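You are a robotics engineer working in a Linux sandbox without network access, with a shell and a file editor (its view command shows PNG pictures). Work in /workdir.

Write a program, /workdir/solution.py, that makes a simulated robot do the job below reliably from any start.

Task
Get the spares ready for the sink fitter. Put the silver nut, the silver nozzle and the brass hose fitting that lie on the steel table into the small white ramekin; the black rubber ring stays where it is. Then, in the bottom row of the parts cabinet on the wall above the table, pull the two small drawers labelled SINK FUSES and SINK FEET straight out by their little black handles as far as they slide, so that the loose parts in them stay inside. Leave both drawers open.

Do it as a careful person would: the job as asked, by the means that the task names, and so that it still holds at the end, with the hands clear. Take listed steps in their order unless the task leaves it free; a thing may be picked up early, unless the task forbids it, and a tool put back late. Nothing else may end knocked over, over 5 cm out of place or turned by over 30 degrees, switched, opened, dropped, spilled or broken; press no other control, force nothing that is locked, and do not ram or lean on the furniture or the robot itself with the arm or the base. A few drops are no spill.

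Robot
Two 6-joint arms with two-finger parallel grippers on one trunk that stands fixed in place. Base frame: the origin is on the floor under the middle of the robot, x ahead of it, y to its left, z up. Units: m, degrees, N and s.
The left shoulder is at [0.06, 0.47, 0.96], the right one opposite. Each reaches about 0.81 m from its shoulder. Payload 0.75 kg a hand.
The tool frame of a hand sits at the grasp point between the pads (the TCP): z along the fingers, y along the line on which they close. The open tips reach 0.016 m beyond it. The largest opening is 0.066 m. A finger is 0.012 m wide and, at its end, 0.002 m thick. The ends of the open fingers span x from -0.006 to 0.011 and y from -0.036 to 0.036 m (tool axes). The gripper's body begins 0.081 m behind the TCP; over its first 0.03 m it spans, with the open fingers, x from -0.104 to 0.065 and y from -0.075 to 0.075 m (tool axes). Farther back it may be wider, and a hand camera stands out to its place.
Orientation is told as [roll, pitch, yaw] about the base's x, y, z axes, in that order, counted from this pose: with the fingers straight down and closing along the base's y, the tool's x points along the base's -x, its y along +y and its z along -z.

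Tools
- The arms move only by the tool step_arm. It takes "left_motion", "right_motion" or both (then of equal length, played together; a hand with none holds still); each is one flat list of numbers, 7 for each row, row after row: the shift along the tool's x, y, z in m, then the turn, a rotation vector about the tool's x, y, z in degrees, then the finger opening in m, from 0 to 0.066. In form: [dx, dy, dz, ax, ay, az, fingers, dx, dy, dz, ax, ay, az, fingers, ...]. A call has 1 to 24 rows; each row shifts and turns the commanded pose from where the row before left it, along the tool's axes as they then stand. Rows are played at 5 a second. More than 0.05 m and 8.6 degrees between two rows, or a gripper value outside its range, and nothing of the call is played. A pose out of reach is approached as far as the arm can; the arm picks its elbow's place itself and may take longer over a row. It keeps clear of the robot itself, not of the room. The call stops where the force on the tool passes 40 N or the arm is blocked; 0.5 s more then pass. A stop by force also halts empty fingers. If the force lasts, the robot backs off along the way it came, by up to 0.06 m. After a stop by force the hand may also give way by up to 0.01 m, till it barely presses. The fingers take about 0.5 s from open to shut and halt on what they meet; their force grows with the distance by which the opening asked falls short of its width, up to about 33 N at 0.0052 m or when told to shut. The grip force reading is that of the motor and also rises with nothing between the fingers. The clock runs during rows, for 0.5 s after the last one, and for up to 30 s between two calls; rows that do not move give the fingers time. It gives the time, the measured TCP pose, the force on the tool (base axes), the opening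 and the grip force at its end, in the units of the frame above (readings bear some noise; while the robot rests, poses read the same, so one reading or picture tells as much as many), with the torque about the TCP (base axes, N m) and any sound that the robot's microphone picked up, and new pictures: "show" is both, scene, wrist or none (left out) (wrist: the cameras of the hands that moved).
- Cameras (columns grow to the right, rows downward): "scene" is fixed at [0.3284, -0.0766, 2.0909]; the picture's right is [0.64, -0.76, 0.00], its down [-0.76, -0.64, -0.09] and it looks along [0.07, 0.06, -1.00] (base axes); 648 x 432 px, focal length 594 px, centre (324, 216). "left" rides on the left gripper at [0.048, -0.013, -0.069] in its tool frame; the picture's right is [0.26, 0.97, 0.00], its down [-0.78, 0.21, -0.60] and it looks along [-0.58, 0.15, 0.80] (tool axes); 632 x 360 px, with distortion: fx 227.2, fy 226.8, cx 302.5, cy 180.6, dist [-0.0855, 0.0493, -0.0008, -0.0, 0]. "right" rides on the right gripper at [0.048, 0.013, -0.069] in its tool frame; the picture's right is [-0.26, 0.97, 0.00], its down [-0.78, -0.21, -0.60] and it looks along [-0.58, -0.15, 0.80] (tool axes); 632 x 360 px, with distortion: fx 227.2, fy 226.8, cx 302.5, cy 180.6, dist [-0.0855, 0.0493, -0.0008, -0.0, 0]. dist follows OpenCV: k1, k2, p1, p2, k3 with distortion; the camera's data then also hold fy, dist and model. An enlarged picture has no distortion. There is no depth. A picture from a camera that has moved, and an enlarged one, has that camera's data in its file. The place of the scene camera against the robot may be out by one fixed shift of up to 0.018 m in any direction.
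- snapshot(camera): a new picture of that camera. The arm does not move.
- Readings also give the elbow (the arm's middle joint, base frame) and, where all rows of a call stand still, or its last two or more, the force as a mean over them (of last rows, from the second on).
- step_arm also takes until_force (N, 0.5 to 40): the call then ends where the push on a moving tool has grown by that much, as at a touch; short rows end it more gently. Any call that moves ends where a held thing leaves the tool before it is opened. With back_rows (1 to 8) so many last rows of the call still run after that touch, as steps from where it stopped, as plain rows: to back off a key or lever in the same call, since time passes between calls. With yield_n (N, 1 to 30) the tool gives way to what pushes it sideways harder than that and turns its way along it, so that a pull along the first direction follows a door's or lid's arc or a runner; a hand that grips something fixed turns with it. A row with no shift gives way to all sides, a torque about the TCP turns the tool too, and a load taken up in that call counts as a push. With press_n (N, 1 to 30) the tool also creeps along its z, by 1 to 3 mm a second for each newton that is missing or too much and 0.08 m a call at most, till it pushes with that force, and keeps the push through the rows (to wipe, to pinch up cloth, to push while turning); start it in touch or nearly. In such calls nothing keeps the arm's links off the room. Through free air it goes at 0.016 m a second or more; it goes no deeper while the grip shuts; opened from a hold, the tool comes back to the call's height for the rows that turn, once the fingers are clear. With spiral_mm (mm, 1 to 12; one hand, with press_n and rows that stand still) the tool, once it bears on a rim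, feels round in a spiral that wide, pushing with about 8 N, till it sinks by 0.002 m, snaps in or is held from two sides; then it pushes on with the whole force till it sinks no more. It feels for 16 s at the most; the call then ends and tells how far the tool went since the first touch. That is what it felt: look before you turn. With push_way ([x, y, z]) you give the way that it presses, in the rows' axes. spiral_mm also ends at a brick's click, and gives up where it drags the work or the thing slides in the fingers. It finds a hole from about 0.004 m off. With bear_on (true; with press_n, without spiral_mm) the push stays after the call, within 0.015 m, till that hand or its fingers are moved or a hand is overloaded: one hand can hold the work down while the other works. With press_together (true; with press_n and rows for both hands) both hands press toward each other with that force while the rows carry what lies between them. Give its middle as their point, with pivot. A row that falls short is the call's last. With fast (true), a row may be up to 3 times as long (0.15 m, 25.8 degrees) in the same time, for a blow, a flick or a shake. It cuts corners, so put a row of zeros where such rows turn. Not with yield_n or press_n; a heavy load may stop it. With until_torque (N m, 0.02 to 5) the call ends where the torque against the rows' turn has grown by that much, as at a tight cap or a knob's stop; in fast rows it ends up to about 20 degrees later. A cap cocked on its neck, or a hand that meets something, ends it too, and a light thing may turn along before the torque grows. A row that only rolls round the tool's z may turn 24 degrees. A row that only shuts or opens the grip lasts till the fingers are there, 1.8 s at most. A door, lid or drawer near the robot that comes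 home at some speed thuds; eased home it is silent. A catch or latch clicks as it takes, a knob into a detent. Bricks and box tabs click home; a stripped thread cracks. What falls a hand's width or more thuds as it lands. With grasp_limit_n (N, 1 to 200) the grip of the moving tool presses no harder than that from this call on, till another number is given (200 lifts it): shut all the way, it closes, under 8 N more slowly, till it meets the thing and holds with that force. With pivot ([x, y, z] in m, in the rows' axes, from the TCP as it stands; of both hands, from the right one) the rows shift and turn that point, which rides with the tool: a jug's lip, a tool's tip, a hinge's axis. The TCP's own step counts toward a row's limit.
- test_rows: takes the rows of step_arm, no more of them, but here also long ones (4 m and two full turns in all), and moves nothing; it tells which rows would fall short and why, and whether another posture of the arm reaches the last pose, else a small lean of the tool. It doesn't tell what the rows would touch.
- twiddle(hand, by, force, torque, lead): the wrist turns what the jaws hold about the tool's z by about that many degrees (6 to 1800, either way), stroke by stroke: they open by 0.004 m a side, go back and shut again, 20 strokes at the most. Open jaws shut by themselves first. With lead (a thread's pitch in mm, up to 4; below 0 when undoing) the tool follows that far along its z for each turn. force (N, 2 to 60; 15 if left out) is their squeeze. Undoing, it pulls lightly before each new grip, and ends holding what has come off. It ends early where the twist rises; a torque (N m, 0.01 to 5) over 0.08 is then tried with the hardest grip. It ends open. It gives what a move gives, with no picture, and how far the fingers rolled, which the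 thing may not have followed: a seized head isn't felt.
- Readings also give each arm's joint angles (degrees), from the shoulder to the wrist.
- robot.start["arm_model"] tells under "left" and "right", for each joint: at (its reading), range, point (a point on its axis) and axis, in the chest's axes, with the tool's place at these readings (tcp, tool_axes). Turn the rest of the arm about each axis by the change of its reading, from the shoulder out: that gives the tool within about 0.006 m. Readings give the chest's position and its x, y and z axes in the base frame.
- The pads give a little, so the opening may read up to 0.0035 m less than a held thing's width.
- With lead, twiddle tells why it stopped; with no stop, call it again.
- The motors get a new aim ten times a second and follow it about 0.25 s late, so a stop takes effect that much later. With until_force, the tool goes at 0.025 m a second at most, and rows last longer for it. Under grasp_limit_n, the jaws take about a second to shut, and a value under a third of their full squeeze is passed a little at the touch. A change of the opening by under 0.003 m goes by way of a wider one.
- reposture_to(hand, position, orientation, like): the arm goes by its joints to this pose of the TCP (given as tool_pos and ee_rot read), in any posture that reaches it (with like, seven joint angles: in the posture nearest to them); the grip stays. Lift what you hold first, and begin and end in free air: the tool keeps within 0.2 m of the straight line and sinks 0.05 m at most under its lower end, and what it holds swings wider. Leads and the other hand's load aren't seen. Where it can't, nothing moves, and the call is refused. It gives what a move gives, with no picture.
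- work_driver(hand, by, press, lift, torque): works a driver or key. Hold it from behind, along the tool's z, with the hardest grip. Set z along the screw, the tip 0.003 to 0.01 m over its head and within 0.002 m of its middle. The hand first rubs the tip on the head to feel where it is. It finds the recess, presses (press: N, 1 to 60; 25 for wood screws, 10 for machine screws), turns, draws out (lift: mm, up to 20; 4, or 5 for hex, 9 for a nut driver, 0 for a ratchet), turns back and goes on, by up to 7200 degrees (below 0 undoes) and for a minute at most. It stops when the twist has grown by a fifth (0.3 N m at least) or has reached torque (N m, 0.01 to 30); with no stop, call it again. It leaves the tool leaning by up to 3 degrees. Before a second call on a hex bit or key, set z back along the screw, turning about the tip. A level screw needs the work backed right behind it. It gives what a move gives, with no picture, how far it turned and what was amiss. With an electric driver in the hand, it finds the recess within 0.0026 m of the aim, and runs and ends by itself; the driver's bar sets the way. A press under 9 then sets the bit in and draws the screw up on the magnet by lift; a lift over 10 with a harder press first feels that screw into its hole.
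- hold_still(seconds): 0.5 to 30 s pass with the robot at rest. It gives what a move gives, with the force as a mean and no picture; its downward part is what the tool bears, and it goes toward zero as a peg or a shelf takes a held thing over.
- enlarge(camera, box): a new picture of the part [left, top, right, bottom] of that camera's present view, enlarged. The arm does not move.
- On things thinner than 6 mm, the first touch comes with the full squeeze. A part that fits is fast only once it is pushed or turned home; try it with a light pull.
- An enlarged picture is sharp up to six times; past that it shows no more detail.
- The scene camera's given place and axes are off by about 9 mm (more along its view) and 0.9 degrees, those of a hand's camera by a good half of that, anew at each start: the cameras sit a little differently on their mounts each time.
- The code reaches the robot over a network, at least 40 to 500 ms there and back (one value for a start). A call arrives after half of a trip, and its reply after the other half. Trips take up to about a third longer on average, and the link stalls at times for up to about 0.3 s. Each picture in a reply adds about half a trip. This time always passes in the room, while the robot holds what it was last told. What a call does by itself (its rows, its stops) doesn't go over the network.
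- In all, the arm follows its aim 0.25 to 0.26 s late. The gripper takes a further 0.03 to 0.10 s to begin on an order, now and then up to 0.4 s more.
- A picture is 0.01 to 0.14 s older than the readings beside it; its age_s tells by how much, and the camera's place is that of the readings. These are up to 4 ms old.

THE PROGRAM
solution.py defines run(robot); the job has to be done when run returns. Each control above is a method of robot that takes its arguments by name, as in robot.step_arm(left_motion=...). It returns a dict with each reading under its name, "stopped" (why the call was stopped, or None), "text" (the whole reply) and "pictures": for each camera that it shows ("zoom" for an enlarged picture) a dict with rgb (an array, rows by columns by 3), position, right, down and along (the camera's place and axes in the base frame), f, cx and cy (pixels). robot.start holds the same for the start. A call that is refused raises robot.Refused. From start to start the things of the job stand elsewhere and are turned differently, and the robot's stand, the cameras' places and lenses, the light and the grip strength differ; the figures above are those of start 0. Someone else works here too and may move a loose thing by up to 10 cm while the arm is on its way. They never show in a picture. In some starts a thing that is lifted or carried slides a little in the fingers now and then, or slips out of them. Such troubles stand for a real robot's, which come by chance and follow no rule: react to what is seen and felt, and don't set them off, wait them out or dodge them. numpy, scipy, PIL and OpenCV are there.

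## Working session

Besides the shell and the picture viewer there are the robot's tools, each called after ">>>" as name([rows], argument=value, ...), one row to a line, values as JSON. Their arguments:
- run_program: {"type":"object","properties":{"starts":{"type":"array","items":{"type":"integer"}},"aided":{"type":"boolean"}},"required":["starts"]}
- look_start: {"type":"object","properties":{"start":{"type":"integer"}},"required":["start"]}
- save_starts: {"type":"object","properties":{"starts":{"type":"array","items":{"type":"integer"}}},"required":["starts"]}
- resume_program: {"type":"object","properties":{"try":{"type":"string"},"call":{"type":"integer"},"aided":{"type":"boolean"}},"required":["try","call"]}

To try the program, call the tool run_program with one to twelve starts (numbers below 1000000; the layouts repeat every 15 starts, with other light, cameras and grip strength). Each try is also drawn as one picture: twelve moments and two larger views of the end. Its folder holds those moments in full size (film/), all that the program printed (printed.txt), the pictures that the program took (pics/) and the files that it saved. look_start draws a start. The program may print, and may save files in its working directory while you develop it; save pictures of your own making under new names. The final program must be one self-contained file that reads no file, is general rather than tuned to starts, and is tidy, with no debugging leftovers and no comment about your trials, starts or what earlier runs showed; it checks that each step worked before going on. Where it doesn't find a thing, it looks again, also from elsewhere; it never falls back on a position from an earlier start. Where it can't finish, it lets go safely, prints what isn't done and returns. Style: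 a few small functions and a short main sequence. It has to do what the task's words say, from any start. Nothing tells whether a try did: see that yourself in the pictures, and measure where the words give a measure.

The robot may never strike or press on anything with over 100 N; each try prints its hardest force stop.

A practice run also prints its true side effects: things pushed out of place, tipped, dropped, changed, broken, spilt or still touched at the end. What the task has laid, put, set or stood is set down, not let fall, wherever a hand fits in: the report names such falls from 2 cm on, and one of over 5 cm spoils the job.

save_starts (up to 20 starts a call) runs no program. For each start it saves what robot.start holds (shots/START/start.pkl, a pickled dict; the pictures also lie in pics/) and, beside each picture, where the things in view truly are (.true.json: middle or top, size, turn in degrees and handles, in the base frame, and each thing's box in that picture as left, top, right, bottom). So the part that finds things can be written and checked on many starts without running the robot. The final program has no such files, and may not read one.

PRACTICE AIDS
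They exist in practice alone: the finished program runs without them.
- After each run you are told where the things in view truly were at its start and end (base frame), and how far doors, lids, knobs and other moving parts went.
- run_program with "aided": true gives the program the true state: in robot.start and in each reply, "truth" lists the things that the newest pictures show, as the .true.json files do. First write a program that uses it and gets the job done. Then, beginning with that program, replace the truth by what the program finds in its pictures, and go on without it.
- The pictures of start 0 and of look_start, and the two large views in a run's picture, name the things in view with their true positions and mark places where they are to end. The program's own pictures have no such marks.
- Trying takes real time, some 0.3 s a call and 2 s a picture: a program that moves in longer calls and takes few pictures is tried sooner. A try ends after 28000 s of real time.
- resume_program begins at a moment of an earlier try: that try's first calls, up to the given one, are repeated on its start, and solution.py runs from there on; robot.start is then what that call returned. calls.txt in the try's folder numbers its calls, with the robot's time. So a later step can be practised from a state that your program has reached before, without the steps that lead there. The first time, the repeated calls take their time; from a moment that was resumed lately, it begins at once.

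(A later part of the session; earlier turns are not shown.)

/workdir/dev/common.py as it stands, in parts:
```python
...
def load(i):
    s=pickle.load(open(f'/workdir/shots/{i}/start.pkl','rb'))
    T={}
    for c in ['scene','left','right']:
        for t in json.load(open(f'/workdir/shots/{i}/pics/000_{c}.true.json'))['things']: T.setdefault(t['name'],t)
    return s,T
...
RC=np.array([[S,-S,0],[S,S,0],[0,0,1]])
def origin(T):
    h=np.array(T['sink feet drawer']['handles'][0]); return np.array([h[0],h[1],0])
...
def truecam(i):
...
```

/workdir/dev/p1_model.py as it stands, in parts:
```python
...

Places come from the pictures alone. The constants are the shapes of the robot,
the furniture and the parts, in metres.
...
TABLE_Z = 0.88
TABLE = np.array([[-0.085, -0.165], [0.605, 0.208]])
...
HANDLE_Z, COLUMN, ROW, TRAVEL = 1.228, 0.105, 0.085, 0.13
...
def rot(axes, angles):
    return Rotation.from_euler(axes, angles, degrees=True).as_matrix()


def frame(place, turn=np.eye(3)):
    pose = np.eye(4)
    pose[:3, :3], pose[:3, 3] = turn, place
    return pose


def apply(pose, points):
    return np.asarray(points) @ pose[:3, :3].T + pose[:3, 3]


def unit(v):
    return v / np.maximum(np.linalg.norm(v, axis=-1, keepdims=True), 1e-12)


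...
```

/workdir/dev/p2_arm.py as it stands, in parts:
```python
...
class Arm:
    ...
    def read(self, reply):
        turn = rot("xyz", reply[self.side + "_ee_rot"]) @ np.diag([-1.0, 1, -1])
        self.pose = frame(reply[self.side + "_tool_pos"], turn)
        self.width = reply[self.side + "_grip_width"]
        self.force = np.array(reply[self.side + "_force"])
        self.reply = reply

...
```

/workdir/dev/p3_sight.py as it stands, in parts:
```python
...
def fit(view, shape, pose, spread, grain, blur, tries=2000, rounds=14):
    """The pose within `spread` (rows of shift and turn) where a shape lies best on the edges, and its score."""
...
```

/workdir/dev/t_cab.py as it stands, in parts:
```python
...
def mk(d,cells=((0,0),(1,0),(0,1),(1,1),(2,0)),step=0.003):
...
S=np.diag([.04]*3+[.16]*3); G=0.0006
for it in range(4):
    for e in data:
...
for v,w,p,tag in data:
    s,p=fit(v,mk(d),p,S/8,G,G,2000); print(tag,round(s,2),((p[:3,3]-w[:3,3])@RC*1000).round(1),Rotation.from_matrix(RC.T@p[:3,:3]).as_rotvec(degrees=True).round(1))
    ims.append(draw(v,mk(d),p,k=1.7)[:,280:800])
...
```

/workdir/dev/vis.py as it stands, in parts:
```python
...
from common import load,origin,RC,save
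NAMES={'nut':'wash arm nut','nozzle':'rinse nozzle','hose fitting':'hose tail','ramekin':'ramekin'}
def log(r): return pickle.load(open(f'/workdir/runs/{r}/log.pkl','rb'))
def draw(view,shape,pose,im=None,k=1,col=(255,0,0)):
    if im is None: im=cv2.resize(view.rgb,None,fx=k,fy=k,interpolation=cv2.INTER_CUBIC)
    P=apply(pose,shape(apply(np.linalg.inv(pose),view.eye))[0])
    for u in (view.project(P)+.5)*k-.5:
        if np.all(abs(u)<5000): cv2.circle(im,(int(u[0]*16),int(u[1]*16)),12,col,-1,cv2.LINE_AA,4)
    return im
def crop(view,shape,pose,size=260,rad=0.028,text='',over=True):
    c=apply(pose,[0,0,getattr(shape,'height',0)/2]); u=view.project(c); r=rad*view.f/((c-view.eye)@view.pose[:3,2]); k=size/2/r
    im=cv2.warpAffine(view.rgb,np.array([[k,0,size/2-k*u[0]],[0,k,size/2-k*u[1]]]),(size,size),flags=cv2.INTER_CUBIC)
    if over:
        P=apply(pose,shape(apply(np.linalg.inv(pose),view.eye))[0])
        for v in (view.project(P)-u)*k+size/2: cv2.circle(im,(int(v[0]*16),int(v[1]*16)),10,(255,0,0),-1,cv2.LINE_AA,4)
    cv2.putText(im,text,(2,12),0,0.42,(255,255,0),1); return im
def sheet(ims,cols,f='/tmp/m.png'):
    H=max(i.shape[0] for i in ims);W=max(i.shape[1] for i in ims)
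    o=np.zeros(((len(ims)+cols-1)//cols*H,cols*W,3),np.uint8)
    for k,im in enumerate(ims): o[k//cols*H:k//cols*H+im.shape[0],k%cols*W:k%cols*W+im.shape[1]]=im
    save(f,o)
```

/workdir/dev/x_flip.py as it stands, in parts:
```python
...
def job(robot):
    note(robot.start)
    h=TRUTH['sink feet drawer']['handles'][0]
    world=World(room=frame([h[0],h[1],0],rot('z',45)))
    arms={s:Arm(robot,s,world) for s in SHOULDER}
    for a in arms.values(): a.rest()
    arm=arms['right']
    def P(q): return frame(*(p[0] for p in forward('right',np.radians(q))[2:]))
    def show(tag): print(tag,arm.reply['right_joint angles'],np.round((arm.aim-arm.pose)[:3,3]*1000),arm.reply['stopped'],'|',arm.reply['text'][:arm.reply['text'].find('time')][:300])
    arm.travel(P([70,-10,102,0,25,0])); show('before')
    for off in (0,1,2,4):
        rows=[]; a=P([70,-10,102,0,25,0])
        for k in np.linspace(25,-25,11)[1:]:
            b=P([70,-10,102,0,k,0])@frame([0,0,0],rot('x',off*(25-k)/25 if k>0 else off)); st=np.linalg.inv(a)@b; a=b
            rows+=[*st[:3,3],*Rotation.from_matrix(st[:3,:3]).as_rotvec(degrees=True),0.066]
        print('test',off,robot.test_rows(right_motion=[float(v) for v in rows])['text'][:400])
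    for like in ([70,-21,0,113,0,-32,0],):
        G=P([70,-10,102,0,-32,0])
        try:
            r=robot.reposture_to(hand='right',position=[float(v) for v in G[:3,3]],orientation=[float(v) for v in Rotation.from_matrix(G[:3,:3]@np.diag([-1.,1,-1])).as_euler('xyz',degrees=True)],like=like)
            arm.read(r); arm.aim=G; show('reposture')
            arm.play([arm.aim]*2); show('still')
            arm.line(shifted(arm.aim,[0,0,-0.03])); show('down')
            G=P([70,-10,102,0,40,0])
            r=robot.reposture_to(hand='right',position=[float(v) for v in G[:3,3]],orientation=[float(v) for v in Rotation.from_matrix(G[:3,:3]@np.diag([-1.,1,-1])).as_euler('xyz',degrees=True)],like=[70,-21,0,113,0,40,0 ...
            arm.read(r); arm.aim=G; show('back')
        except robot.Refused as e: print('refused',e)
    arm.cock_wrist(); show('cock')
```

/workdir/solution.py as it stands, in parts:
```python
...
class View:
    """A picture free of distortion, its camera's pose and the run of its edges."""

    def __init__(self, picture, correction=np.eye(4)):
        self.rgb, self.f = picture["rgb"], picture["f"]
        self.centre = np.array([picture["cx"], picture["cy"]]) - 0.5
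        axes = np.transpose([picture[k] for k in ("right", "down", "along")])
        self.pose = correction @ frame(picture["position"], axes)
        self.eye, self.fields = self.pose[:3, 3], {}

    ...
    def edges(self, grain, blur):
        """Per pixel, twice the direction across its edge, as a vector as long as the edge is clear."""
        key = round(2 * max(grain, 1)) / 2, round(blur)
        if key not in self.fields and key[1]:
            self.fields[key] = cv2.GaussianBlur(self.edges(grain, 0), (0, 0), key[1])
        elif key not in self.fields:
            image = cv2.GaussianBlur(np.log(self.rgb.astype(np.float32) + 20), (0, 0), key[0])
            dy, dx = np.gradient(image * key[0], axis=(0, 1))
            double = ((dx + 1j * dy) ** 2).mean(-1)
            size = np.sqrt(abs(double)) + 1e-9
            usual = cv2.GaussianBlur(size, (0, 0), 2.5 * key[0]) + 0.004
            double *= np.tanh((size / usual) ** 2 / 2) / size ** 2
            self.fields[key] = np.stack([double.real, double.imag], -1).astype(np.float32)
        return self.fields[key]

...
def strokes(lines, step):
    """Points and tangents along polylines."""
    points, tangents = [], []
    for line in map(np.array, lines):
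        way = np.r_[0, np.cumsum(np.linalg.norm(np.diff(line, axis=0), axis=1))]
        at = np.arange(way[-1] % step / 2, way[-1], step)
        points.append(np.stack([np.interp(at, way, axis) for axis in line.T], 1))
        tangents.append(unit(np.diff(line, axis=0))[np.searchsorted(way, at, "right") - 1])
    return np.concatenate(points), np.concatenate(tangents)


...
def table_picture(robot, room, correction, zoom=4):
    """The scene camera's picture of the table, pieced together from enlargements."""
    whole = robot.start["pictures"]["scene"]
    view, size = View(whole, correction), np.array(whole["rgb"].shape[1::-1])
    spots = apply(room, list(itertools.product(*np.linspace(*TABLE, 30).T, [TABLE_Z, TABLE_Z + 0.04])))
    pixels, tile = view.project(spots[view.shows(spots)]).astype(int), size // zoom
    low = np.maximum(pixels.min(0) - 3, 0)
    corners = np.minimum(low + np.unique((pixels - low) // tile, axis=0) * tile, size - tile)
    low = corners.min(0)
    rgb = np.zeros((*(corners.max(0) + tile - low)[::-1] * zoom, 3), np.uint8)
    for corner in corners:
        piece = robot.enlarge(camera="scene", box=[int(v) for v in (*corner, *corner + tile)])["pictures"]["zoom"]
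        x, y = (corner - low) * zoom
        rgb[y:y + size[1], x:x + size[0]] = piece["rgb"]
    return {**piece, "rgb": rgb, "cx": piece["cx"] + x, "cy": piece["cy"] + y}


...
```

View /tmp/m.png

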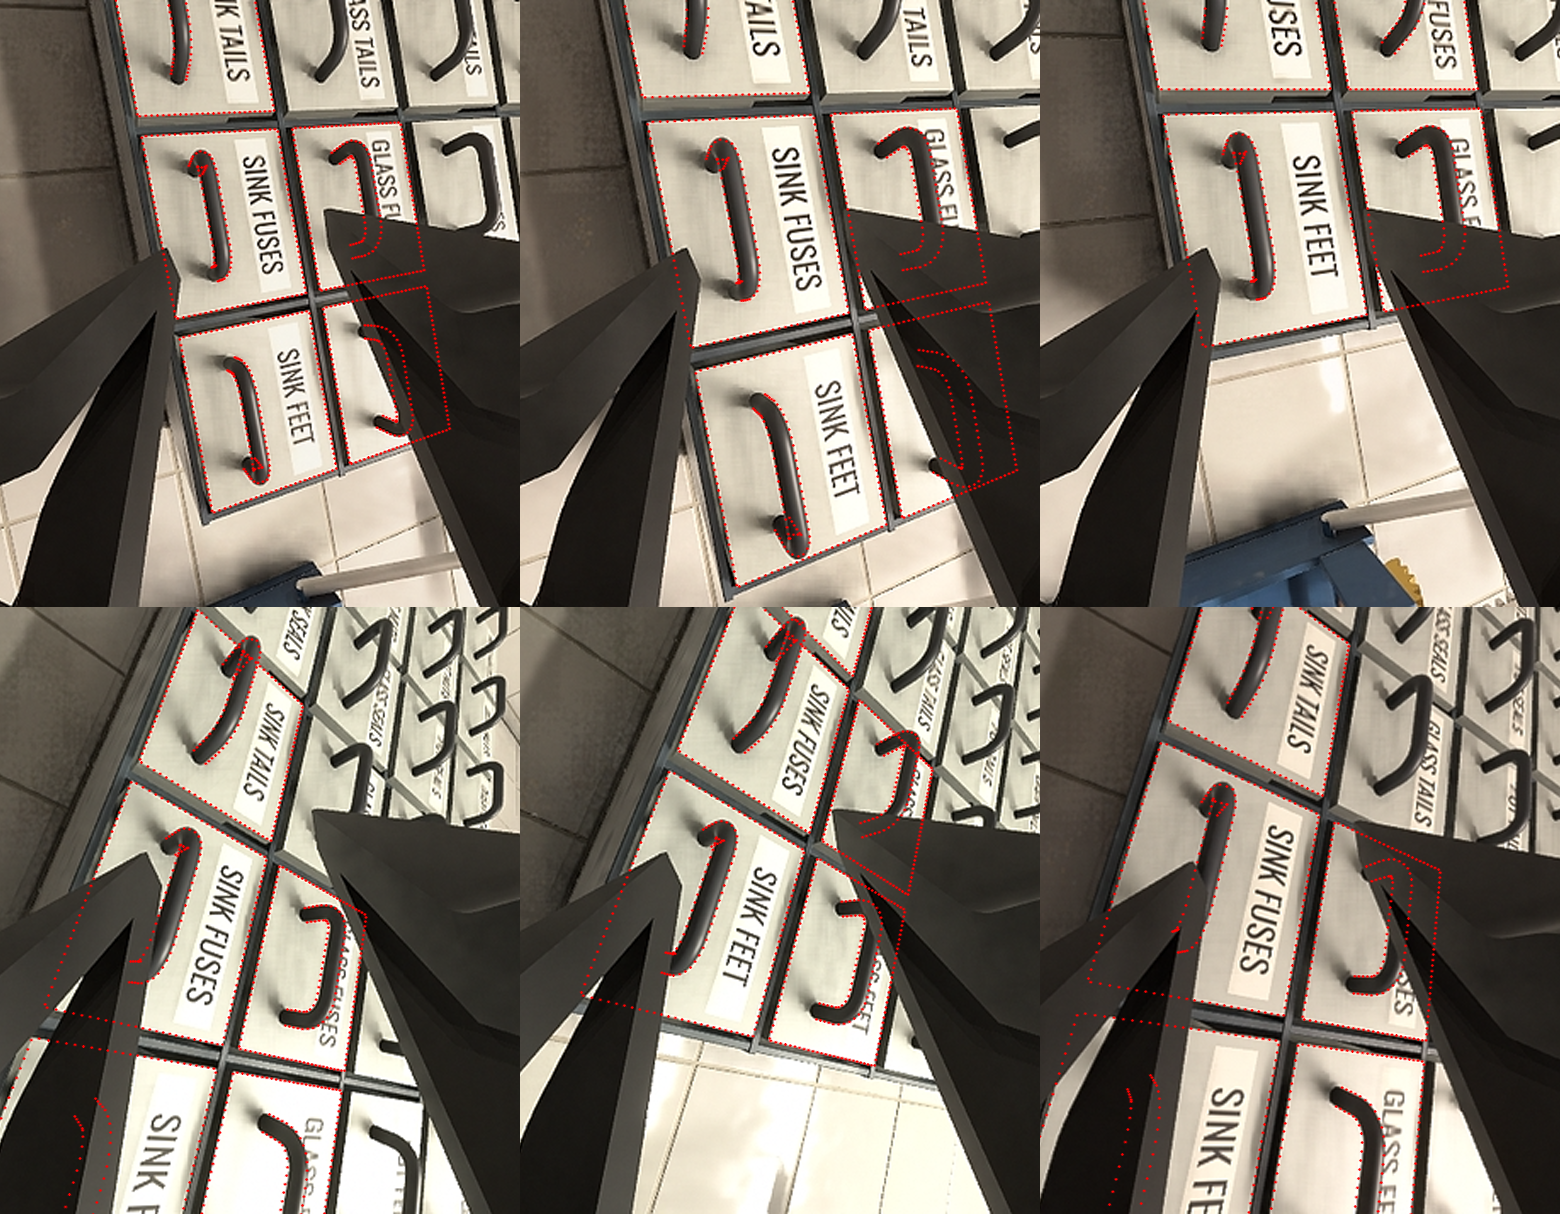

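```bash
cd /workdir/dev; python - <<'E'
s=open('t_cab.py').read()
a=s.index('for it in range(4):'); b=s.index('ims=[]')
s=s[:a]+'''from scipy.optimize import minimize
d=np.array([28,12,4,-27,47.4,-25,51.])
for it in range(3):
    for e in data:
        s,p=fit(e[0],mk(d),e[1],S,G,0.004,100000,20); s,e[2]=fit(e[0],mk(d),p,S/4,G,.0015,4000,25)
    def score(d): return -np.mean([fit(v,mk(d),p,S/15,G,G/2,300,10)[0] for v,w,p,_ in data])
    r=minimize(score,d,method='Nelder-Mead',options=dict(maxfev=130,initial_simplex=d+np.r_[np.zeros((1,7)),np.diag([1,2,.4,-1.5,1,1.5,1.5])]/(1+it/2)))
    d=r.x; print(it,r.fun,d.round(1),flush=True)
'''+s[b:]
s=s.replace("print(tag,round","0 and print(tag,round")
open('t_cab.py','w').write(s)
E
export OMP_NUM_THREADS=1 OPENBLAS_NUM_THREADS=1; time python t_cab.py
```

```text
0 -0.5500748157501221 [ 28.2  12.5   3.8 -26.   47.5 -24.1  51.8]
1 -0.5502866506576538 [ 28.2  12.5   3.8 -26.   47.5 -24.1  51.8]
2 -0.5502650141716003 [ 28.2  12.6   3.8 -26.   47.5 -24.1  51.8]
real	6m48.757s
user	6m43.427s
sys	0m40.936s
```

```bash
cd /workdir/dev; cat > /tmp/a.py <<'E'
import sys; sys.path.insert(0,'/workdir/dev')
from vis import *
ims=[]
for r in ('007_start21','007_start30','007_start34'):
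    e=[e for e in log(r) if e['tag']=='table'][0]; print(e['pic']['rgb'].shape,e['pic']['f'])
    ims.append(e['pic']['rgb'])
sheet([cv2.resize(i,None,fx=.5,fy=.5,interpolation=cv2.INTER_AREA) for i in ims],2)
E
python /tmp/a.py
```

```text
(1296, 1944, 3) 2373.8
(1296, 1296, 3) 2373.8
(1264, 1296, 3) 2373.8
```

View /tmp/m.png

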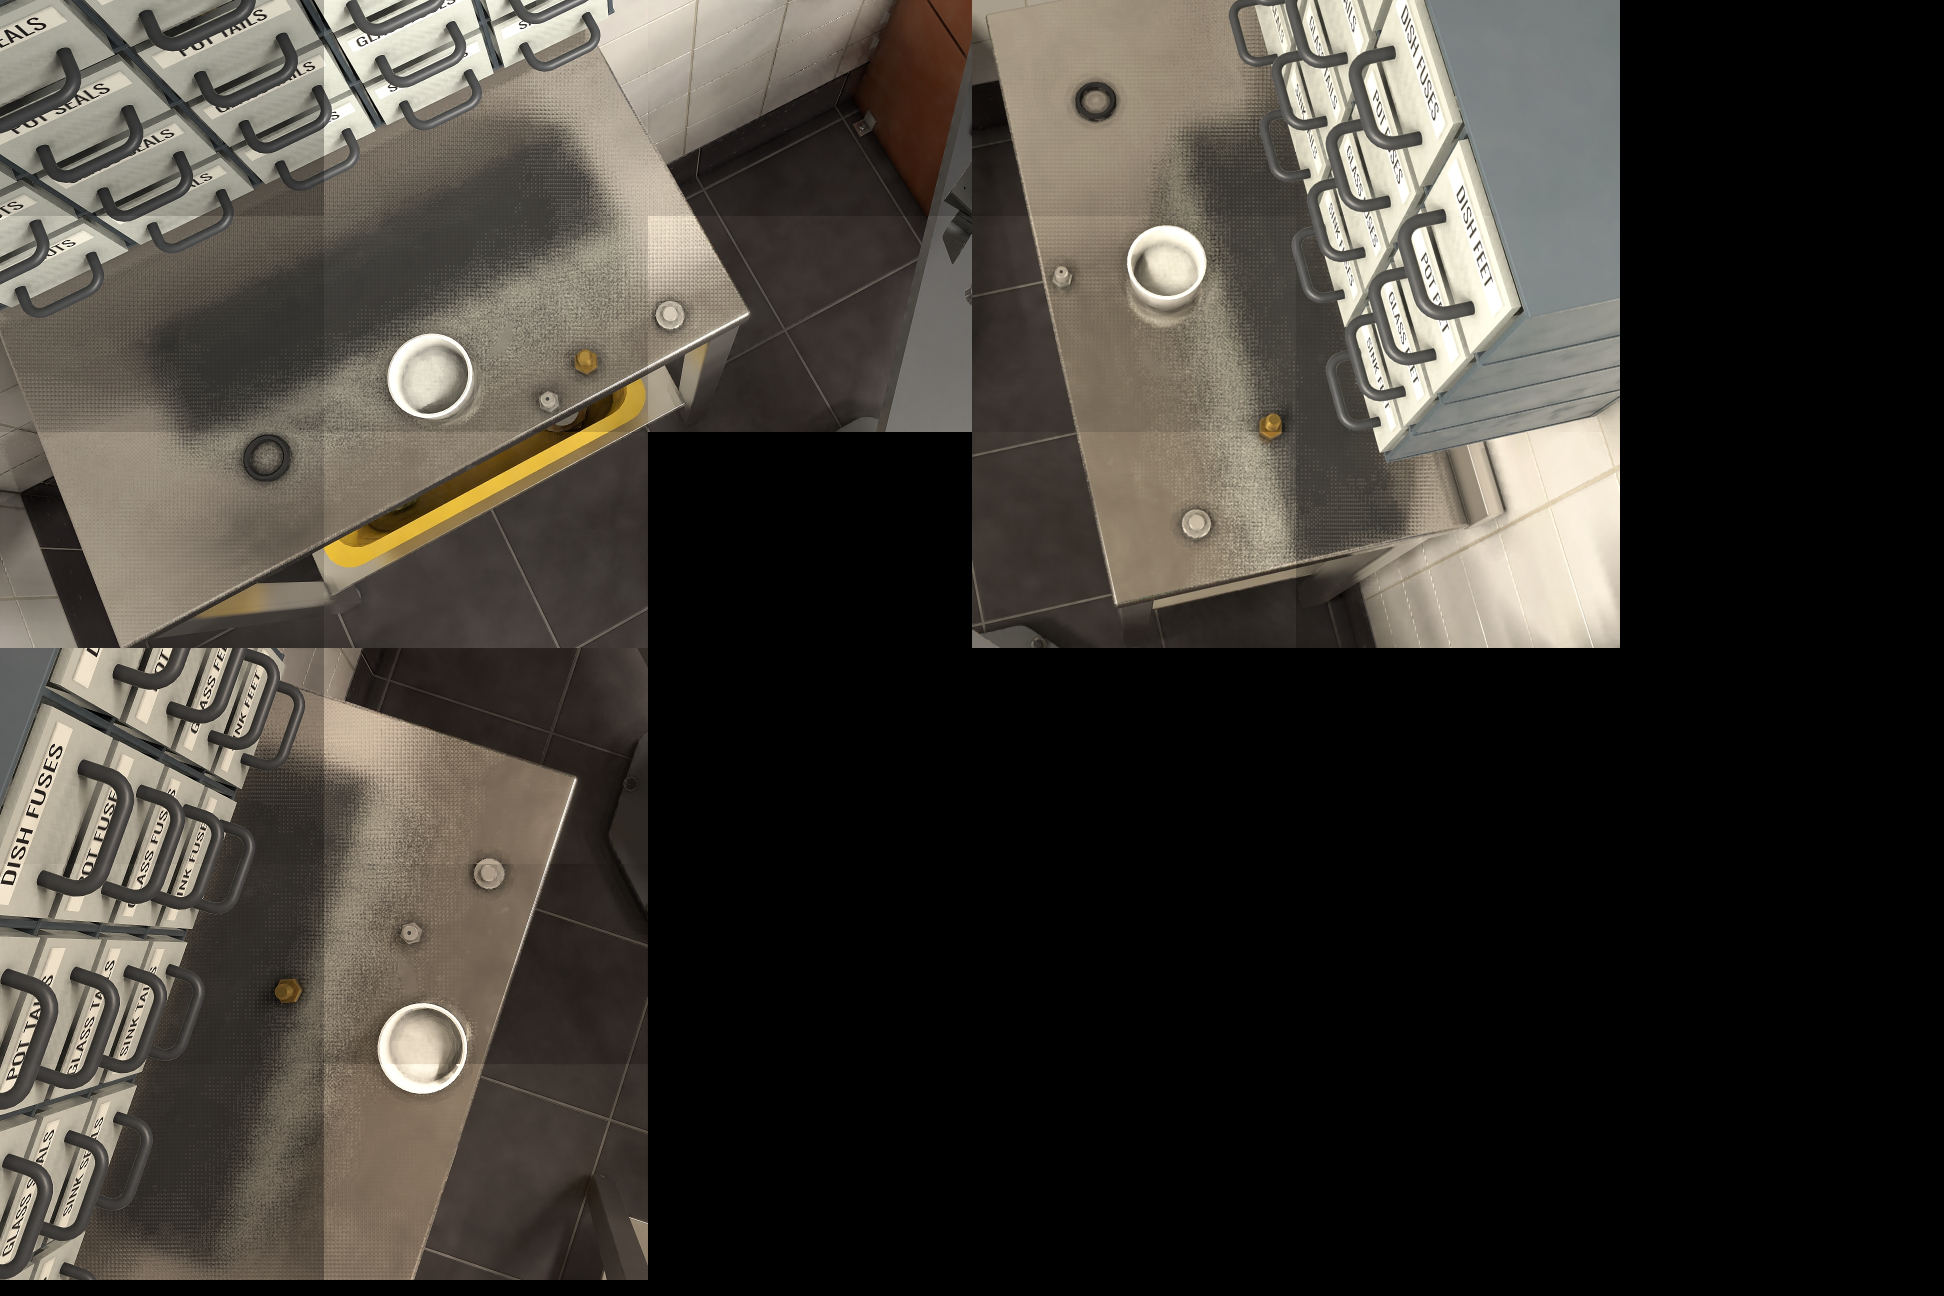

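```bash
cd /workdir/dev; cat > p3_sight.py <<'E'


# ---------------------------------------------------------------- shapes
# A shape gives the points and tangents of the edges that it shows to an eye.

def strokes(lines, step):
    """Points and tangents along polylines."""
    points, tangents = [], []
    for line in map(np.array, lines):
        way = np.r_[0, np.cumsum(np.linalg.norm(np.diff(line, axis=0), axis=1))]
        at = np.arange(way[-1] % step / 2, way[-1], step)
        points.append(np.stack([np.interp(at, way, axis) for axis in line.T], 1))
        tangents.append(unit(np.diff(line, axis=0))[np.searchsorted(way, at, "right") - 1])
    return np.concatenate(points), np.concatenate(tangents)


class Turned:
    """A solid given by rings (radius, height in mm), of which the first `hexagons` have six sides."""

    def __init__(self, rings, hexagons=0):
        self.rings, self.hexagons = np.array(rings) / 1000, hexagons
        self.radius, self.height = self.rings.max(0)

    def ring(self, k, angles):
        radius, height = self.rings[k]
        return np.stack([radius * np.cos(angles), radius * np.sin(angles), height + 0 * angles], -1)

    def __call__(self, eye):
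        lines = []
        for k, (radius, height) in enumerate(self.rings):
            corners = np.linspace(0, 2 * np.pi, 7 if k < self.hexagons else 37)
            lines.append(self.ring(k, corners))
            if k and height - self.rings[k - 1, 1] > 0.003:
                graze = np.arccos(radius / max(np.hypot(*eye[:2]), radius))
                sides = corners[1:] if k < self.hexagons else np.arctan2(eye[1], eye[0]) + np.array([-graze, graze])
                lines += list(np.stack([self.ring(k - 1, sides), self.ring(k, sides)], 1))
        points, tangents = strokes(lines, self.radius / 7)
        x, y, z = (points + unit(eye - points) * np.linspace(0.001, 3 * self.radius, 40)[:, None, None]).T
        flat = np.cos(np.arctan2(y, x) % (np.pi / 3) - np.pi / 6) / np.cos(np.pi / 6)
        out = np.hypot(x, y) * np.where(z < np.r_[0, self.rings[:, 1]][self.hexagons], flat, 1)
        seen = np.all(out > np.interp(z, self.rings[:, 1], self.rings[:, 0], 0, 0) - 0.0003, 1)
        return points[seen], tangents[seen]


SHAPES = {
    "nut": Turned([(13.8, 0), (13.8, 8.1), (12.5, 9.8), (7.4, 9.8), (7.4, 15.5), (6, 17)]),
    "nozzle": Turned([(10.7, 0), (10.7, 6.5), (9.4, 8.5), (6.8, 8.5), (6.8, 22.4), (5.3, 24), (1.7, 24)], 3),
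    "hose fitting": Turned([(12.5, 0), (12.5, 9.3), (10.8, 10.8), (6.1, 10.8), (7.1, 19.7), (7.1, 27.2),
                            (7.1, 34.4), (6.2, 35.7), (4.8, 38)], 3),
    "ramekin": Turned([(40, 0), (43.5, 42), (39.1, 42)]),
}


def fingertips(width):
    corners = np.array([(11.1, 6.8, 2), (8, 1.5, 16), (8, 0, 16), (-1.8, 0, 16), (-6.5, 1.1, 2)]) / 1000
    outline = strokes([(corners + [0, width / 2, 0]) * [1, side, 1] for side in (-1, 1)], 0.0006)
    return lambda eye: outline


def drawer_fronts(handles, step):
    """The shape of the drawer fronts whose handles have their middles at these places."""
    bend = np.linspace(0, np.pi / 2, 6)
    half = np.r_[[[0.028, FRONT, 0]], 0.0125 * np.c_[np.cos(bend), np.sin(bend) - 1, 0 * bend] + [0.0155, 0, 0]]
    bar = np.r_[half, half[::-1] * [-1, 1, 1]]
    face = np.array([[x * 0.0475, FRONT, 0.014 + z * 0.038] for x, z in [(-1, -1), (1, -1), (1, 1), (-1, 1), (-1, -1)]])

    def shape(eye):
        lines = []
        for place in handles:
            flank = 0.004 * unit(np.cross(np.gradient(bar, axis=0), eye - bar - place))
            lines += [place + bar + flank, place + bar - flank, place + face]
        return strokes(lines, step)
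    return shape


def handle_place(column, row=0, pulled=0.0):
    return np.array([column * COLUMN, pulled, HANDLE_Z + row * ROW])


def table_and_cabinet(eye):
    (right, back), (left, front) = TABLE
    edge = strokes([[[x, y, TABLE_Z] for x, y in [(right, back), (right, front), (left, front), (left, back)]]], 0.006)
    fronts = drawer_fronts([handle_place(*cell) for cell in np.ndindex(6, 4)], 0.025)(eye)
    return [np.concatenate(both) for both in zip(edge, fronts)]


# ---------------------------------------------------------------- seeing

class View:
    """A picture free of distortion, its camera's pose and the run of its edges."""

    def __init__(self, picture, correction=np.eye(4)):
        self.rgb, self.f = picture["rgb"], picture["f"]
        self.size = np.array(self.rgb.shape[1::-1])
        self.centre = np.array([picture["cx"], picture["cy"]]) - 0.5
        self.pose = correction @ frame(picture["position"], np.transpose([picture[k] for k in ("right", "down", "along")]))
        self.eye, self.fields = self.pose[:3, 3], {}

    def project(self, points):
        local = (points - self.eye) @ self.pose[:3, :3]
        return self.centre + self.f * local[..., :2] / np.maximum(local[..., 2:], 1e-3)

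    def shows(self, points):
        pixels = self.project(points)
        return np.all((pixels >= 0) & (pixels < self.size - 1), -1)

    def colours(self, points):
        """The picture's colours at a two-dimensional array of points."""
        return cv2.remap(self.rgb, self.project(points).astype(np.float32), None, cv2.INTER_LINEAR).astype(float)

    def edges(self, grain, blur):
        """Per pixel, twice the direction across its edge, as a vector as long as the edge is clear."""
        key = round(2 * max(grain, 1)) / 2, round(blur)
        if key not in self.fields and key[1]:
            self.fields[key] = cv2.GaussianBlur(self.edges(grain, 0), (0, 0), key[1])
        elif key not in self.fields:
            image = cv2.GaussianBlur(np.log(self.rgb.astype(np.float32) + 20), (0, 0), key[0])
            dy, dx = np.gradient(image * key[0], axis=(0, 1))
            double = ((dx + 1j * dy) ** 2).mean(-1)
            size = np.sqrt(abs(double)) + 1e-9
            usual = cv2.GaussianBlur(size, (0, 0), 2.5 * key[0]) + 0.004
            double *= np.tanh((size / usual) ** 2 / 2) / size ** 2
            self.fields[key] = np.stack([double.real, double.imag], -1).astype(np.float32)
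        return self.fields[key]

    def agreement(self, points, tangents, moves, grain, blur=0.0):
        """How well an outline lies on edges, after each move (a shift and a small turn about its middle)."""
        run = unit(self.project(points + 1e-4 * tangents) - self.project(points))
        across = -(run @ [1, 1j]) ** 2
        weights = np.stack([across.real, across.imag], -1).astype(np.float32).ravel() / len(points)
        scale = self.f / np.linalg.norm(points.mean(0) - self.eye)
        edges, axes = self.edges(grain * scale, blur * scale), np.eye(3)[:, None]
        effect = np.concatenate([[points - self.eye], axes + 0 * points, np.cross(axes, points - points.mean(0))])
        effect = (effect @ self.pose[:3, :3]).transpose(2, 0, 1).astype(np.float32)
        scores = []
        for some in np.array_split(np.c_[np.ones(len(moves)), moves].astype(np.float32), len(moves) // 1000 + 1):
            x, y, depth = some @ effect
            zoom, (cx, cy) = np.float32(self.f) / np.maximum(depth, 1e-3), self.centre.astype(np.float32)
            found = cv2.remap(edges, x * zoom + cx, y * zoom + cy, cv2.INTER_LINEAR)
            scores.append(found.reshape(len(some), -1) @ weights)
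        return np.concatenate(scores)

    def outline(self, shape, pose):
        points, tangents = shape(apply(np.linalg.inv(pose), self.eye))
        return apply(pose, points), tangents @ pose[:3, :3].T

    def leeway(self, point, across, along, tilt=0, yaw=0):
        """Rows of moves: so far across and along the line of sight, so many degrees of tilt and of yaw."""
        ray = unit(point - self.eye)
        side = unit(np.cross(ray, self.pose[:3, 0]))
        moves = np.diag(np.radians([0, 0, 0, tilt, tilt, yaw]))
        moves[:3, :3] = across * side, across * np.cross(ray, side), along * ray
        return moves

    def fit(self, shape, pose, leeway, grain, blur, tries=2000, rounds=16):
        """The score and the pose, within the leeway, at which a shape lies best on the edges."""
        random = np.random.default_rng(0)
        points, tangents = self.outline(shape, pose)
        shares = random.uniform(-1, 1, (tries, len(leeway)))
        for width in np.linspace(blur, 0, rounds):
            best = shares[np.argsort(-self.agreement(points, tangents, shares @ leeway, grain, width))[:40]]
            a, b, c = best[random.integers(40, size=(3, 400))]
            stray = random.uniform(0, 1, (400, 1)) * (b - c) + 0.02 * width / blur * random.normal(size=a.shape)
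            shares = np.r_[best, np.clip(a + stray, -1, 1)]
        move, middle = best[0] @ leeway, points.mean(0)
        pose = frame(middle + move[:3], Rotation.from_rotvec(move[3:]).as_matrix()) @ frame(-middle) @ pose
        return self.agreement(*self.outline(shape, pose), np.zeros((1, 6)), grain)[0], pose


def best_of(fits, count=1):
    return sorted(fits, key=lambda found: -found[0])[:count]


def find_room(picture):
    """The room's pose, and the correction of the scene camera that puts the room level."""
    view, middle = View(picture), np.array([0.2, 0, 0])
    leeway = np.diag([0.25, 0.25, 0.01, 0, 0, 0.05])
    rough = [view.fit(table_and_cabinet, frame([0.6, 0, 0], rot("z", yaw)) @ frame(-middle), leeway, 0.002, 0.008, 12000, 8)
             for yaw in range(0, 181, 5)]
    score, room = best_of(view.fit(table_and_cabinet, pose, view.leeway(pose[:3, 3] + [0, 0, 1], 0.025, 0.06, 3, 3),
                                   0.002, 0.006, 10000, 30) for _, pose in best_of(rough, 5))[0]
    level = Rotation.align_vectors([[0, 0, 1]], [room[:3, 2]])[0].as_matrix()
    correction = frame(view.eye, level) @ frame(-view.eye)
    correction[2, 3] -= (correction @ room)[2, 3]
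    return correction @ room, correction, score


def table_picture(robot, room, correction, zoom=4):
    """The scene camera's picture of the table, pieced together from enlargements."""
    whole = robot.snapshot(camera="scene")["pictures"]["scene"]
    view = View(whole, correction)
    spots = apply(room, list(itertools.product(*np.linspace(*TABLE, 30).T, [TABLE_Z, TABLE_Z + 0.04])))
    pixels, tile = view.project(spots[view.shows(spots)]).astype(int), view.size // zoom
    low = np.maximum(pixels.min(0) - 3, 0)
    corners = np.minimum(low + np.unique((pixels - low) // tile, axis=0) * tile, view.size - tile)
    low, high = corners.min(0), corners.max(0) + tile
    rgb = cv2.resize(whole["rgb"][low[1]:high[1], low[0]:high[0]], None, fx=zoom, fy=zoom)
    for corner in corners:
        piece = robot.enlarge(camera="scene", box=[int(v) for v in (*corner, *corner + tile)])["pictures"]["zoom"]
        x, y = (corner - low) * zoom
        patch = rgb[y:y + view.size[1], x:x + view.size[0]]
        patch[:] = np.clip(piece["rgb"] * np.median((patch + 1.0) / (piece["rgb"] + 1.0), (0, 1)), 0, 255)
    return {**piece, "rgb": rgb, "cx": piece["cx"] + x, "cy": piece["cy"] + y}
E
sed -i 's/^HANDLE_Z, COLUMN, ROW, TRAVEL = .*/HANDLE_Z, COLUMN, ROW, FRONT, TRAVEL = 1.228, 0.105, 0.085, -0.026, 0.13/' p1_model.py
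cat > t_room.py <<'E'
import sys; sys.path.insert(0,'/workdir/dev')
from vis import *
ims=[]
for i in map(int,sys.argv[1:]):
    s,T=load(i); t=time.time(); room,cor,sc=find_room(s['pictures']['scene'])
    print(i,round(sc,2),((room[:3,3]-origin(T))@RC*1000).round(1),np.degrees(np.arctan2(room[1,0],room[0,0])).round(1),'tilt',np.degrees(cor[:2,2]).round(1),'dz',round((apply(cor,s['pictures']['scene']['position'])-s['pictures']['scene']['position'])[2]*1000),round(time.time()-t,1),flush=True)
    ims.append(draw(View(s['pictures']['scene'],cor),table_and_cabinet,room,k=1.2))
sheet(ims[:4],2,f'/tmp/r{sys.argv[1]}.png')
E
export OMP_NUM_THREADS=1 OPENBLAS_NUM_THREADS=1; python t_room.py 0 2 5 6 4 8 10 12 14 16 18 > /tmp/o1 2>&1 & python t_room.py 1 3 7 9 11 13 15 17 19; wait; cat /tmp/o1; cp /tmp/r0.png /tmp/m.png
```

```text
1 0.33 [-8.7 12.5  0. ] 44.8 tilt [ 1.7 -0.9] dz 13 8.9
3 0.46 [-10.4  17.6   0. ] 44.6 tilt [0.6 0.4] dz 17 9.6
7 0.54 [11.3  5.7  0. ] 45.4 tilt [-0.6  0.7] dz 16 8.7
9 0.47 [-9.  15.2  0. ] 45.0 tilt [ 0.4 -1.3] dz 26 8.4
11 0.49 [-10.8  13.2   0. ] 45.3 tilt [1.3 0.1] dz 6 6.5
13 0.43 [-12.1  10.2   0. ] 45.0 tilt [0.6 0.9] dz 10 8.6
15 0.37 [ 0.3 -2.   0. ] 44.3 tilt [ 0.8 -1.2] dz 5 8.2
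17 0.36 [-11.7  23.1   0. ] 45.3 tilt [ 1.2 -0.6] dz 15 8.3
19 0.32 [ 3.1 11.9  0. ] 45.1 tilt [ 0.4 -0.3] dz 17 8.5
0 0.32 [-0.6  3.2  0. ] 45.0 tilt [ 0.8 -0.5] dz 39 8.7
2 0.47 [-10.3  17.5   0. ] 44.2 tilt [ 1.5 -0.8] dz -12 9.3
5 0.32 [ 6.6 10.3 -0. ] 44.7 tilt [ 0.4 -0.3] dz -9 10.3
6 0.46 [-14.6   3.2   0. ] 44.0 tilt [-0.1  0.3] dz -15 9.3
4 0.36 [-6.9 23.4  0. ] 44.2 tilt [ 1.6 -0.5] dz 0 8.9
8 0.44 [ 2.2 15.3  0. ] 46.2 tilt [ 0.5 -0.7] dz 12 8.0
10 0.37 [1.2 9.5 0. ] 44.9 tilt [-0.  -0.1] dz 7 8.1
12 0.37 [-16.5  31.5   0. ] 45.0 tilt [ 0.5 -1.1] dz -6 8.3
14 0.48 [-2.5 19.8  0. ] 44.4 tilt [ 1.2 -2.1] dz 21 7.3
16 0.45 [ 1.2 -2.5  0. ] 45.6 tilt [ 0.3 -0.4] dz -2 5.7
18 0.37 [ 9.4 44.7  0. ] 45.9 tilt [ 1.8 -0.3] dz 7 4.6
```

View /tmp/m.png

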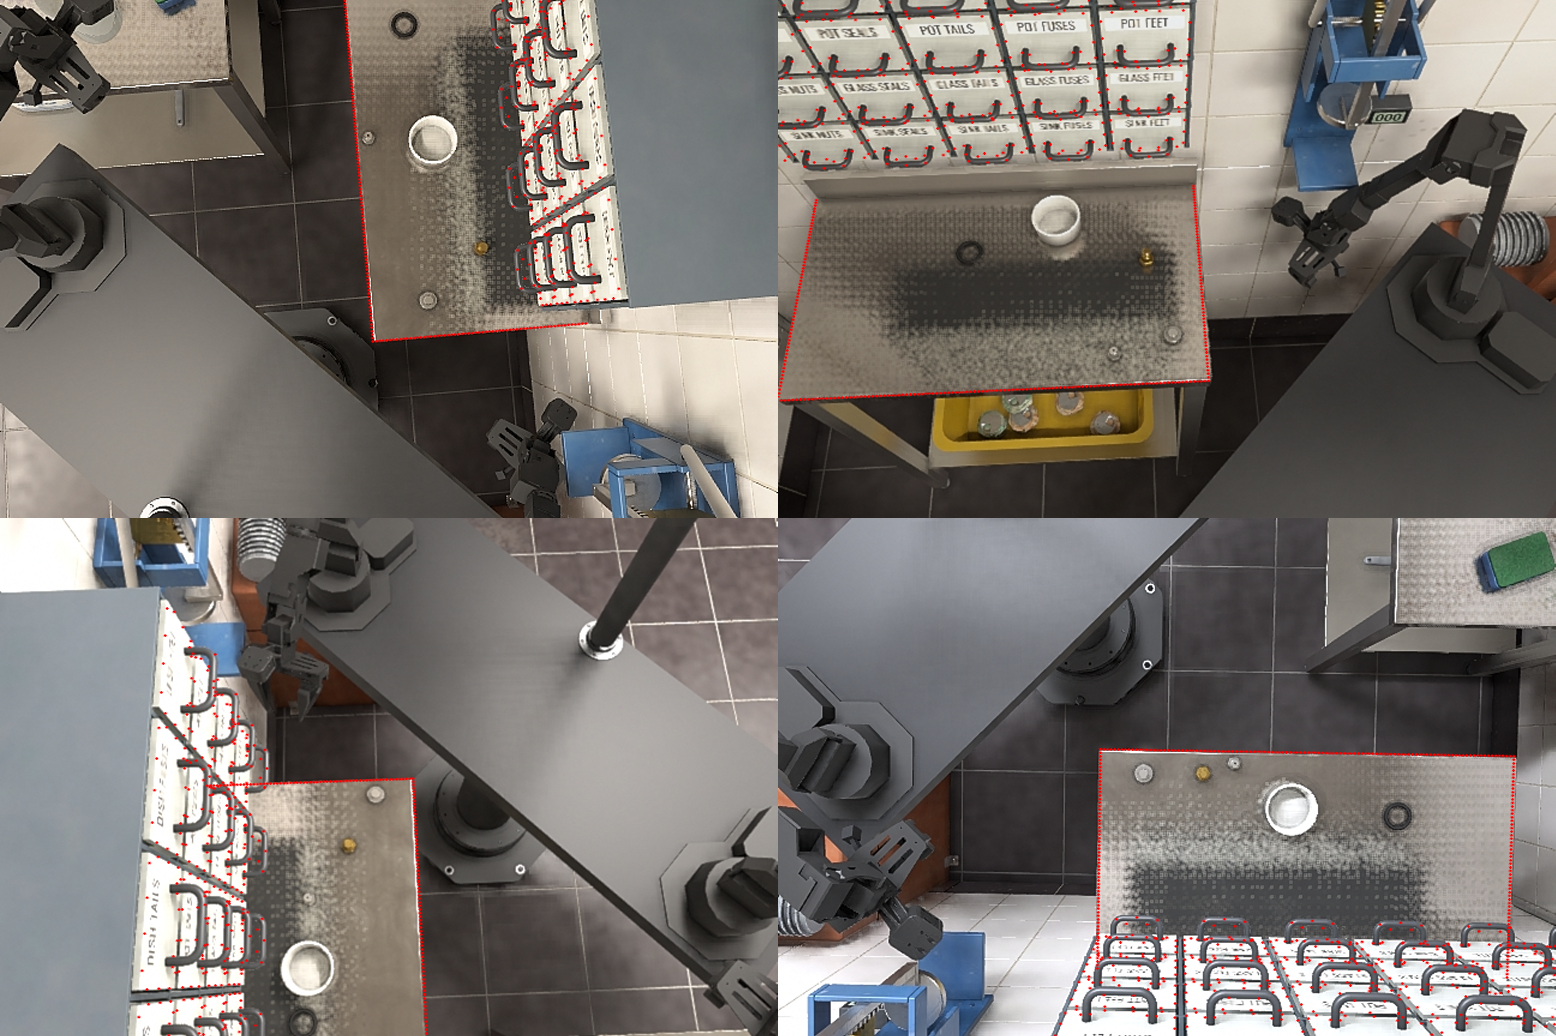

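```bash
cd /workdir/dev; cat > t_tab.py <<'E'
import sys; sys.path.insert(0,'/workdir/dev')
import vis; from vis import *
data=[]
for i in range(20):
    s,T=load(i); data.append([View(s['pictures']['scene']),frame(origin(T),RC),origin(T)])
cells=[handle_place(*c) for c in np.ndindex(6,4)]
# camera from the cabinet and the true things, then where the table's edges lie
from common import truecam
res=[]
for i,(v,p,o) in enumerate(data):
    s,T=load(i); pic,_=truecam(i); v=View(pic)
    th=[(SHAPES[k],np.r_[T[n]['centre'][:2],.88]) for k,n in NAMES.items() if n in T]
    def shape(eye):
        parts=[drawer_fronts(cells,0.012)(eye)]
        for sh,c in th:
            c=(c-o)@RC; P,Tn=sh(eye-c); parts.append((P+c,Tn))
        return [np.concatenate(b) for b in zip(*parts)]
    sc,pose=v.fit(shape,p,v.leeway(p[:3,3]+[0,0,1],.015,.04,2,2),.002,.004,10000,40)
    sc,pose=v.fit(shape,pose,v.leeway(p[:3,3]+[0,0,1],.004,.015,.7,.7),.002,.002,3000,40)
    out=[]
    for line,ax in (([[-.085,0,.88],[-.085,.2,.88]],0),([[.605,0,.88],[.605,.2,.88]],0),([[-.08,.208,.88],[.6,.208,.88]],1)):
        P,Tn=v.outline(lambda e:strokes([line],.004),pose); k=np.linspace(-.015,.015,61)
        a=v.agreement(P,Tn,np.c_[k[:,None]*pose[:3,ax],np.zeros((61,3))],.002); out.append(k[a.argmax()]*1000 if a.max()>.4 else np.nan)
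    eye=apply(frame(o,RC)@np.linalg.inv(pose),v.eye)
    print(i,round(sc,2),np.round(out,1),'cam err',((eye-s['pictures']['scene']['position'])@RC*1000).round(0),flush=True); res.append(out)
print(np.nanmedian(res,0))
E
python t_tab.py
```

```text
0 0.33 [-2.5  nan -9.5] cam err [ 5.  6. 35.]
1 0.32 [ -1.   5. -10.] cam err [4. 8. 9.]
2 0.42 [-3.5  5.  -8.5] cam err [ -3.  -5. -23.]
3 0.46 [ -2.  nan -10.] cam err [ 3. -6. 17.]
4 0.34 [ -0.5   8.  -10. ] cam err [-2. -2. -5.]
5 0.35 [ -1.5   nan -10. ] cam err [ -7.  -1. -12.]
6 0.44 [-1.5  4.  -9. ] cam err [  9.   9. -16.]
7 0.48 [-2.   6.5 -8.5] cam err [-7. -8. 17.]
8 0.39 [-3.5  5.5 -8.5] cam err [5. 4. 1.]
9 0.43 [-7.  5. -9.] cam err [ 5. -3. 15.]
10 0.34 [ -2.  nan -10.] cam err [-5.  7. -1.]
11 0.41 [-3.5  6.5 -9.5] cam err [ 8.  8. -6.]
12 0.36 [-3.   4.  -9.5] cam err [ 14. -14. -11.]
13 0.43 [-0.5  7.  -9. ] cam err [6. 1. 7.]
14 0.45 [-3.   5.  -9.5] cam err [-4. -1.  8.]
15 0.35 [ -2.    4.5 -10. ] cam err [-1. 12.  5.]
16 0.42 [-1.5  nan  4.5] cam err [ 2. -2.  1.]
17 0.35 [-2.5  4.  -9. ] cam err [12. -4.  8.]
18 0.36 [ -1.    5.5 -10. ] cam err [ -8. -24.   3.]
19 0.31 [-0.5  nan -9. ] cam err [-2. -6. 13.]
[-2.   5.  -9.5]
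```

```bash
cd /workdir/dev; sed -i 's/^TABLE = .*/TABLE = np.array([[-0.087, -0.165], [0.61, 0.199]])/' p1_model.py
cat >> p3_sight.py <<'E'


def resting_turns(name, fallen):
    """The ways in which a thing can rest on the table: upright, or else fallen over."""
    shape = SHAPES[name]
    if not fallen:
        return [rot("z", yaw) for yaw in (range(0, 60, 20) if shape.hexagons else [0])]
    lying = [rot("ZYZ", [yaw, tilt, 30]) for tilt in ([100] if shape.hexagons else [90, 134]) for yaw in range(0, 360, 15)]
    return lying + [turn @ rot("x", 180) for turn in resting_turns(name, False)]


def on_table(shape, place, turn):
    """The pose of a shape that rests on the table, with its middle over `place`."""
    hull = np.concatenate([shape.ring(k, np.linspace(0, 2 * np.pi, 7 if k < shape.hexagons else 37))
                           for k in range(len(shape.rings))]) @ turn.T
    return frame([*place[:2] - turn[:2, 2] * shape.height / 2, TABLE_Z - hull[:, 2].min()], turn)


def search_table(view, room, name, fallen):
    """Scores and poses of the likeliest places of a thing on the table, best first."""
    shape, fits = SHAPES[name], []
    slide = np.zeros((2, 6))
    slide[:, :3] = 0.062 * room[:3, :2].T
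    for x, y in itertools.product(np.linspace(*TABLE[:, 0], 13)[1::2], np.linspace(*TABLE[:, 1], 7)[1::2]):
        place = apply(room, [x, y, TABLE_Z])
        fits += best_of(view.fit(shape, on_table(shape, place, turn), slide, 0.0005, 0.001, 8000, 4)
                        for turn in resting_turns(name, fallen))
    return best_of((view.fit(shape, pose, view.leeway(pose[:3, 3], 0.002, 0.02, 6, 12), 0.0005, 0.0005, 500, 8)
                    for _, pose in best_of(fits, 6)), 6)
E
cat > t_surv.py <<'E'
import sys; sys.path.insert(0,'/workdir/dev')
from vis import *
ims=[]
for r in sys.argv[1:]:
    L=log(r); sc=[e for e in L if e['tag']=='scene'][0]; e=[e for e in L if e['tag']=='table'][0]
    room,cor,s=find_room(sc['pic']); v=View(e['pic'],cor); T=e['truth']; print(r,round(s,2),((room[:3,3]-origin(T))@RC*1000).round(1))
    for name in SHAPES:
        p=(np.array(T[NAMES[name]]['centre'])-origin(T))@RC
        for fallen in (False,True)[:1+(name!='ramekin')]:
            t=time.time(); res=search_table(v,room,name,fallen)
            print(' ',name,fallen,round(time.time()-t,1),[(round(float(s),2),((apply(np.linalg.inv(room),q[:3,3])-p)[:2]*1000).round().astype(int).tolist()) for s,q in res[:4]])
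            ims+=[crop(v,SHAPES[name],q,size=150,rad=.06 if name=='ramekin' else .028,text='%s %.2f'%(name[:3],s)) for s,q in res[:2]]
sheet(ims,10)
E
python t_surv.py 007_start21 007_start30 007_start34
```

```text
007_start21 0.6 [-10.3  20.8   0. ]
  nut False 0.7 [(0.4, [2, 2]), (0.29, [100, -4]), (0.25, [152, 22]), (0.24, [420, -61])]
  nut True 11.8 [(0.57, [6, 4]), (0.46, [433, -59]), (0.41, [-64, -311]), (0.38, [97, 1])]
  nozzle False 1.2 [(0.54, [0, 3]), (0.53, [0, 3]), (0.32, [-149, -18]), (0.23, [410, 15])]
  nozzle True 10.0 [(0.65, [0, 4]), (0.35, [397, -331]), (0.31, [-204, -345]), (0.31, [-155, -24])]
  hose fitting False 1.5 [(0.32, [-102, 0]), (0.3, [52, 13]), (0.3, [52, 14]), (0.23, [330, -53])]
  hose fitting True 11.4 [(0.37, [0, 2]), (0.29, [96, -78]), (0.28, [196, -43]), (0.27, [-96, 5])]
  ramekin False 0.3 [(0.48, [1, 1]), (0.21, [-280, -257]), (0.19, [-267, 54]), (0.18, [4, -270])]
007_start30 0.32 [10.4 -8.5  0. ]
  nut False 0.6 [(0.36, [-3, 1]), (0.34, [493, -2]), (0.32, [88, -103]), (0.31, [304, 80])]
  nut True 11.9 [(0.55, [485, 3]), (0.55, [-6, 1]), (0.42, [125, -186]), (0.36, [471, -226])]
  nozzle False 1.3 [(0.49, [-7, 0]), (0.29, [-214, -180]), (0.27, [16, -302]), (0.27, [-293, -80])]
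  nozzle True 9.4 [(0.47, [-14, 0]), (0.47, [-14, 0]), (0.34, [-333, -215]), (0.28, [-63, -326])]
  hose fitting False 1.7 [(0.41, [-4, 3]), (0.38, [219, 180]), (0.34, [216, 180]), (0.26, [239, -127])]
  hose fitting True 11.8 [(0.44, [-10, 7]), (0.35, [-92, 104]), (0.32, [-86, -60]), (0.31, [205, 98])]
  ramekin False 0.3 [(0.61, [6, -2]), (0.38, [11, -3]), (0.28, [-11, 8]), (0.21, [251, -176])]
007_start34 0.44 [ -5.8 -15.    0. ]
  nut False 0.6 [(0.35, [0, 1]), (0.35, [0, 1]), (0.29, [169, -150]), (0.26, [-116, -276])]
  nut True 12.8 [(0.51, [2, 1]), (0.51, [2, 1]), (0.46, [-93, -252]), (0.44, [264, -282])]
  nozzle False 1.6 [(0.51, [-2, 1]), (0.31, [-81, 52]), (0.26, [90, -104]), (0.21, [-85, -257])]
  nozzle True 9.3 [(0.6, [-2, 2]), (0.41, [89, -92]), (0.35, [-197, -254]), (0.26, [56, -218])]
  hose fitting False 1.8 [(0.48, [-3, 4]), (0.34, [-90, 93]), (0.31, [-168, 153]), (0.25, [102, -128])]
  hose fitting True 13.3 [(0.56, [-5, 7]), (0.32, [-153, -140]), (0.32, [-7, 192]), (0.29, [-167, 154])]
  ramekin False 0.3 [(0.51, [-3, 0]), (0.22, [-256, -262]), (0.22, [-102, -253]), (0.16, [192, -181])]
```

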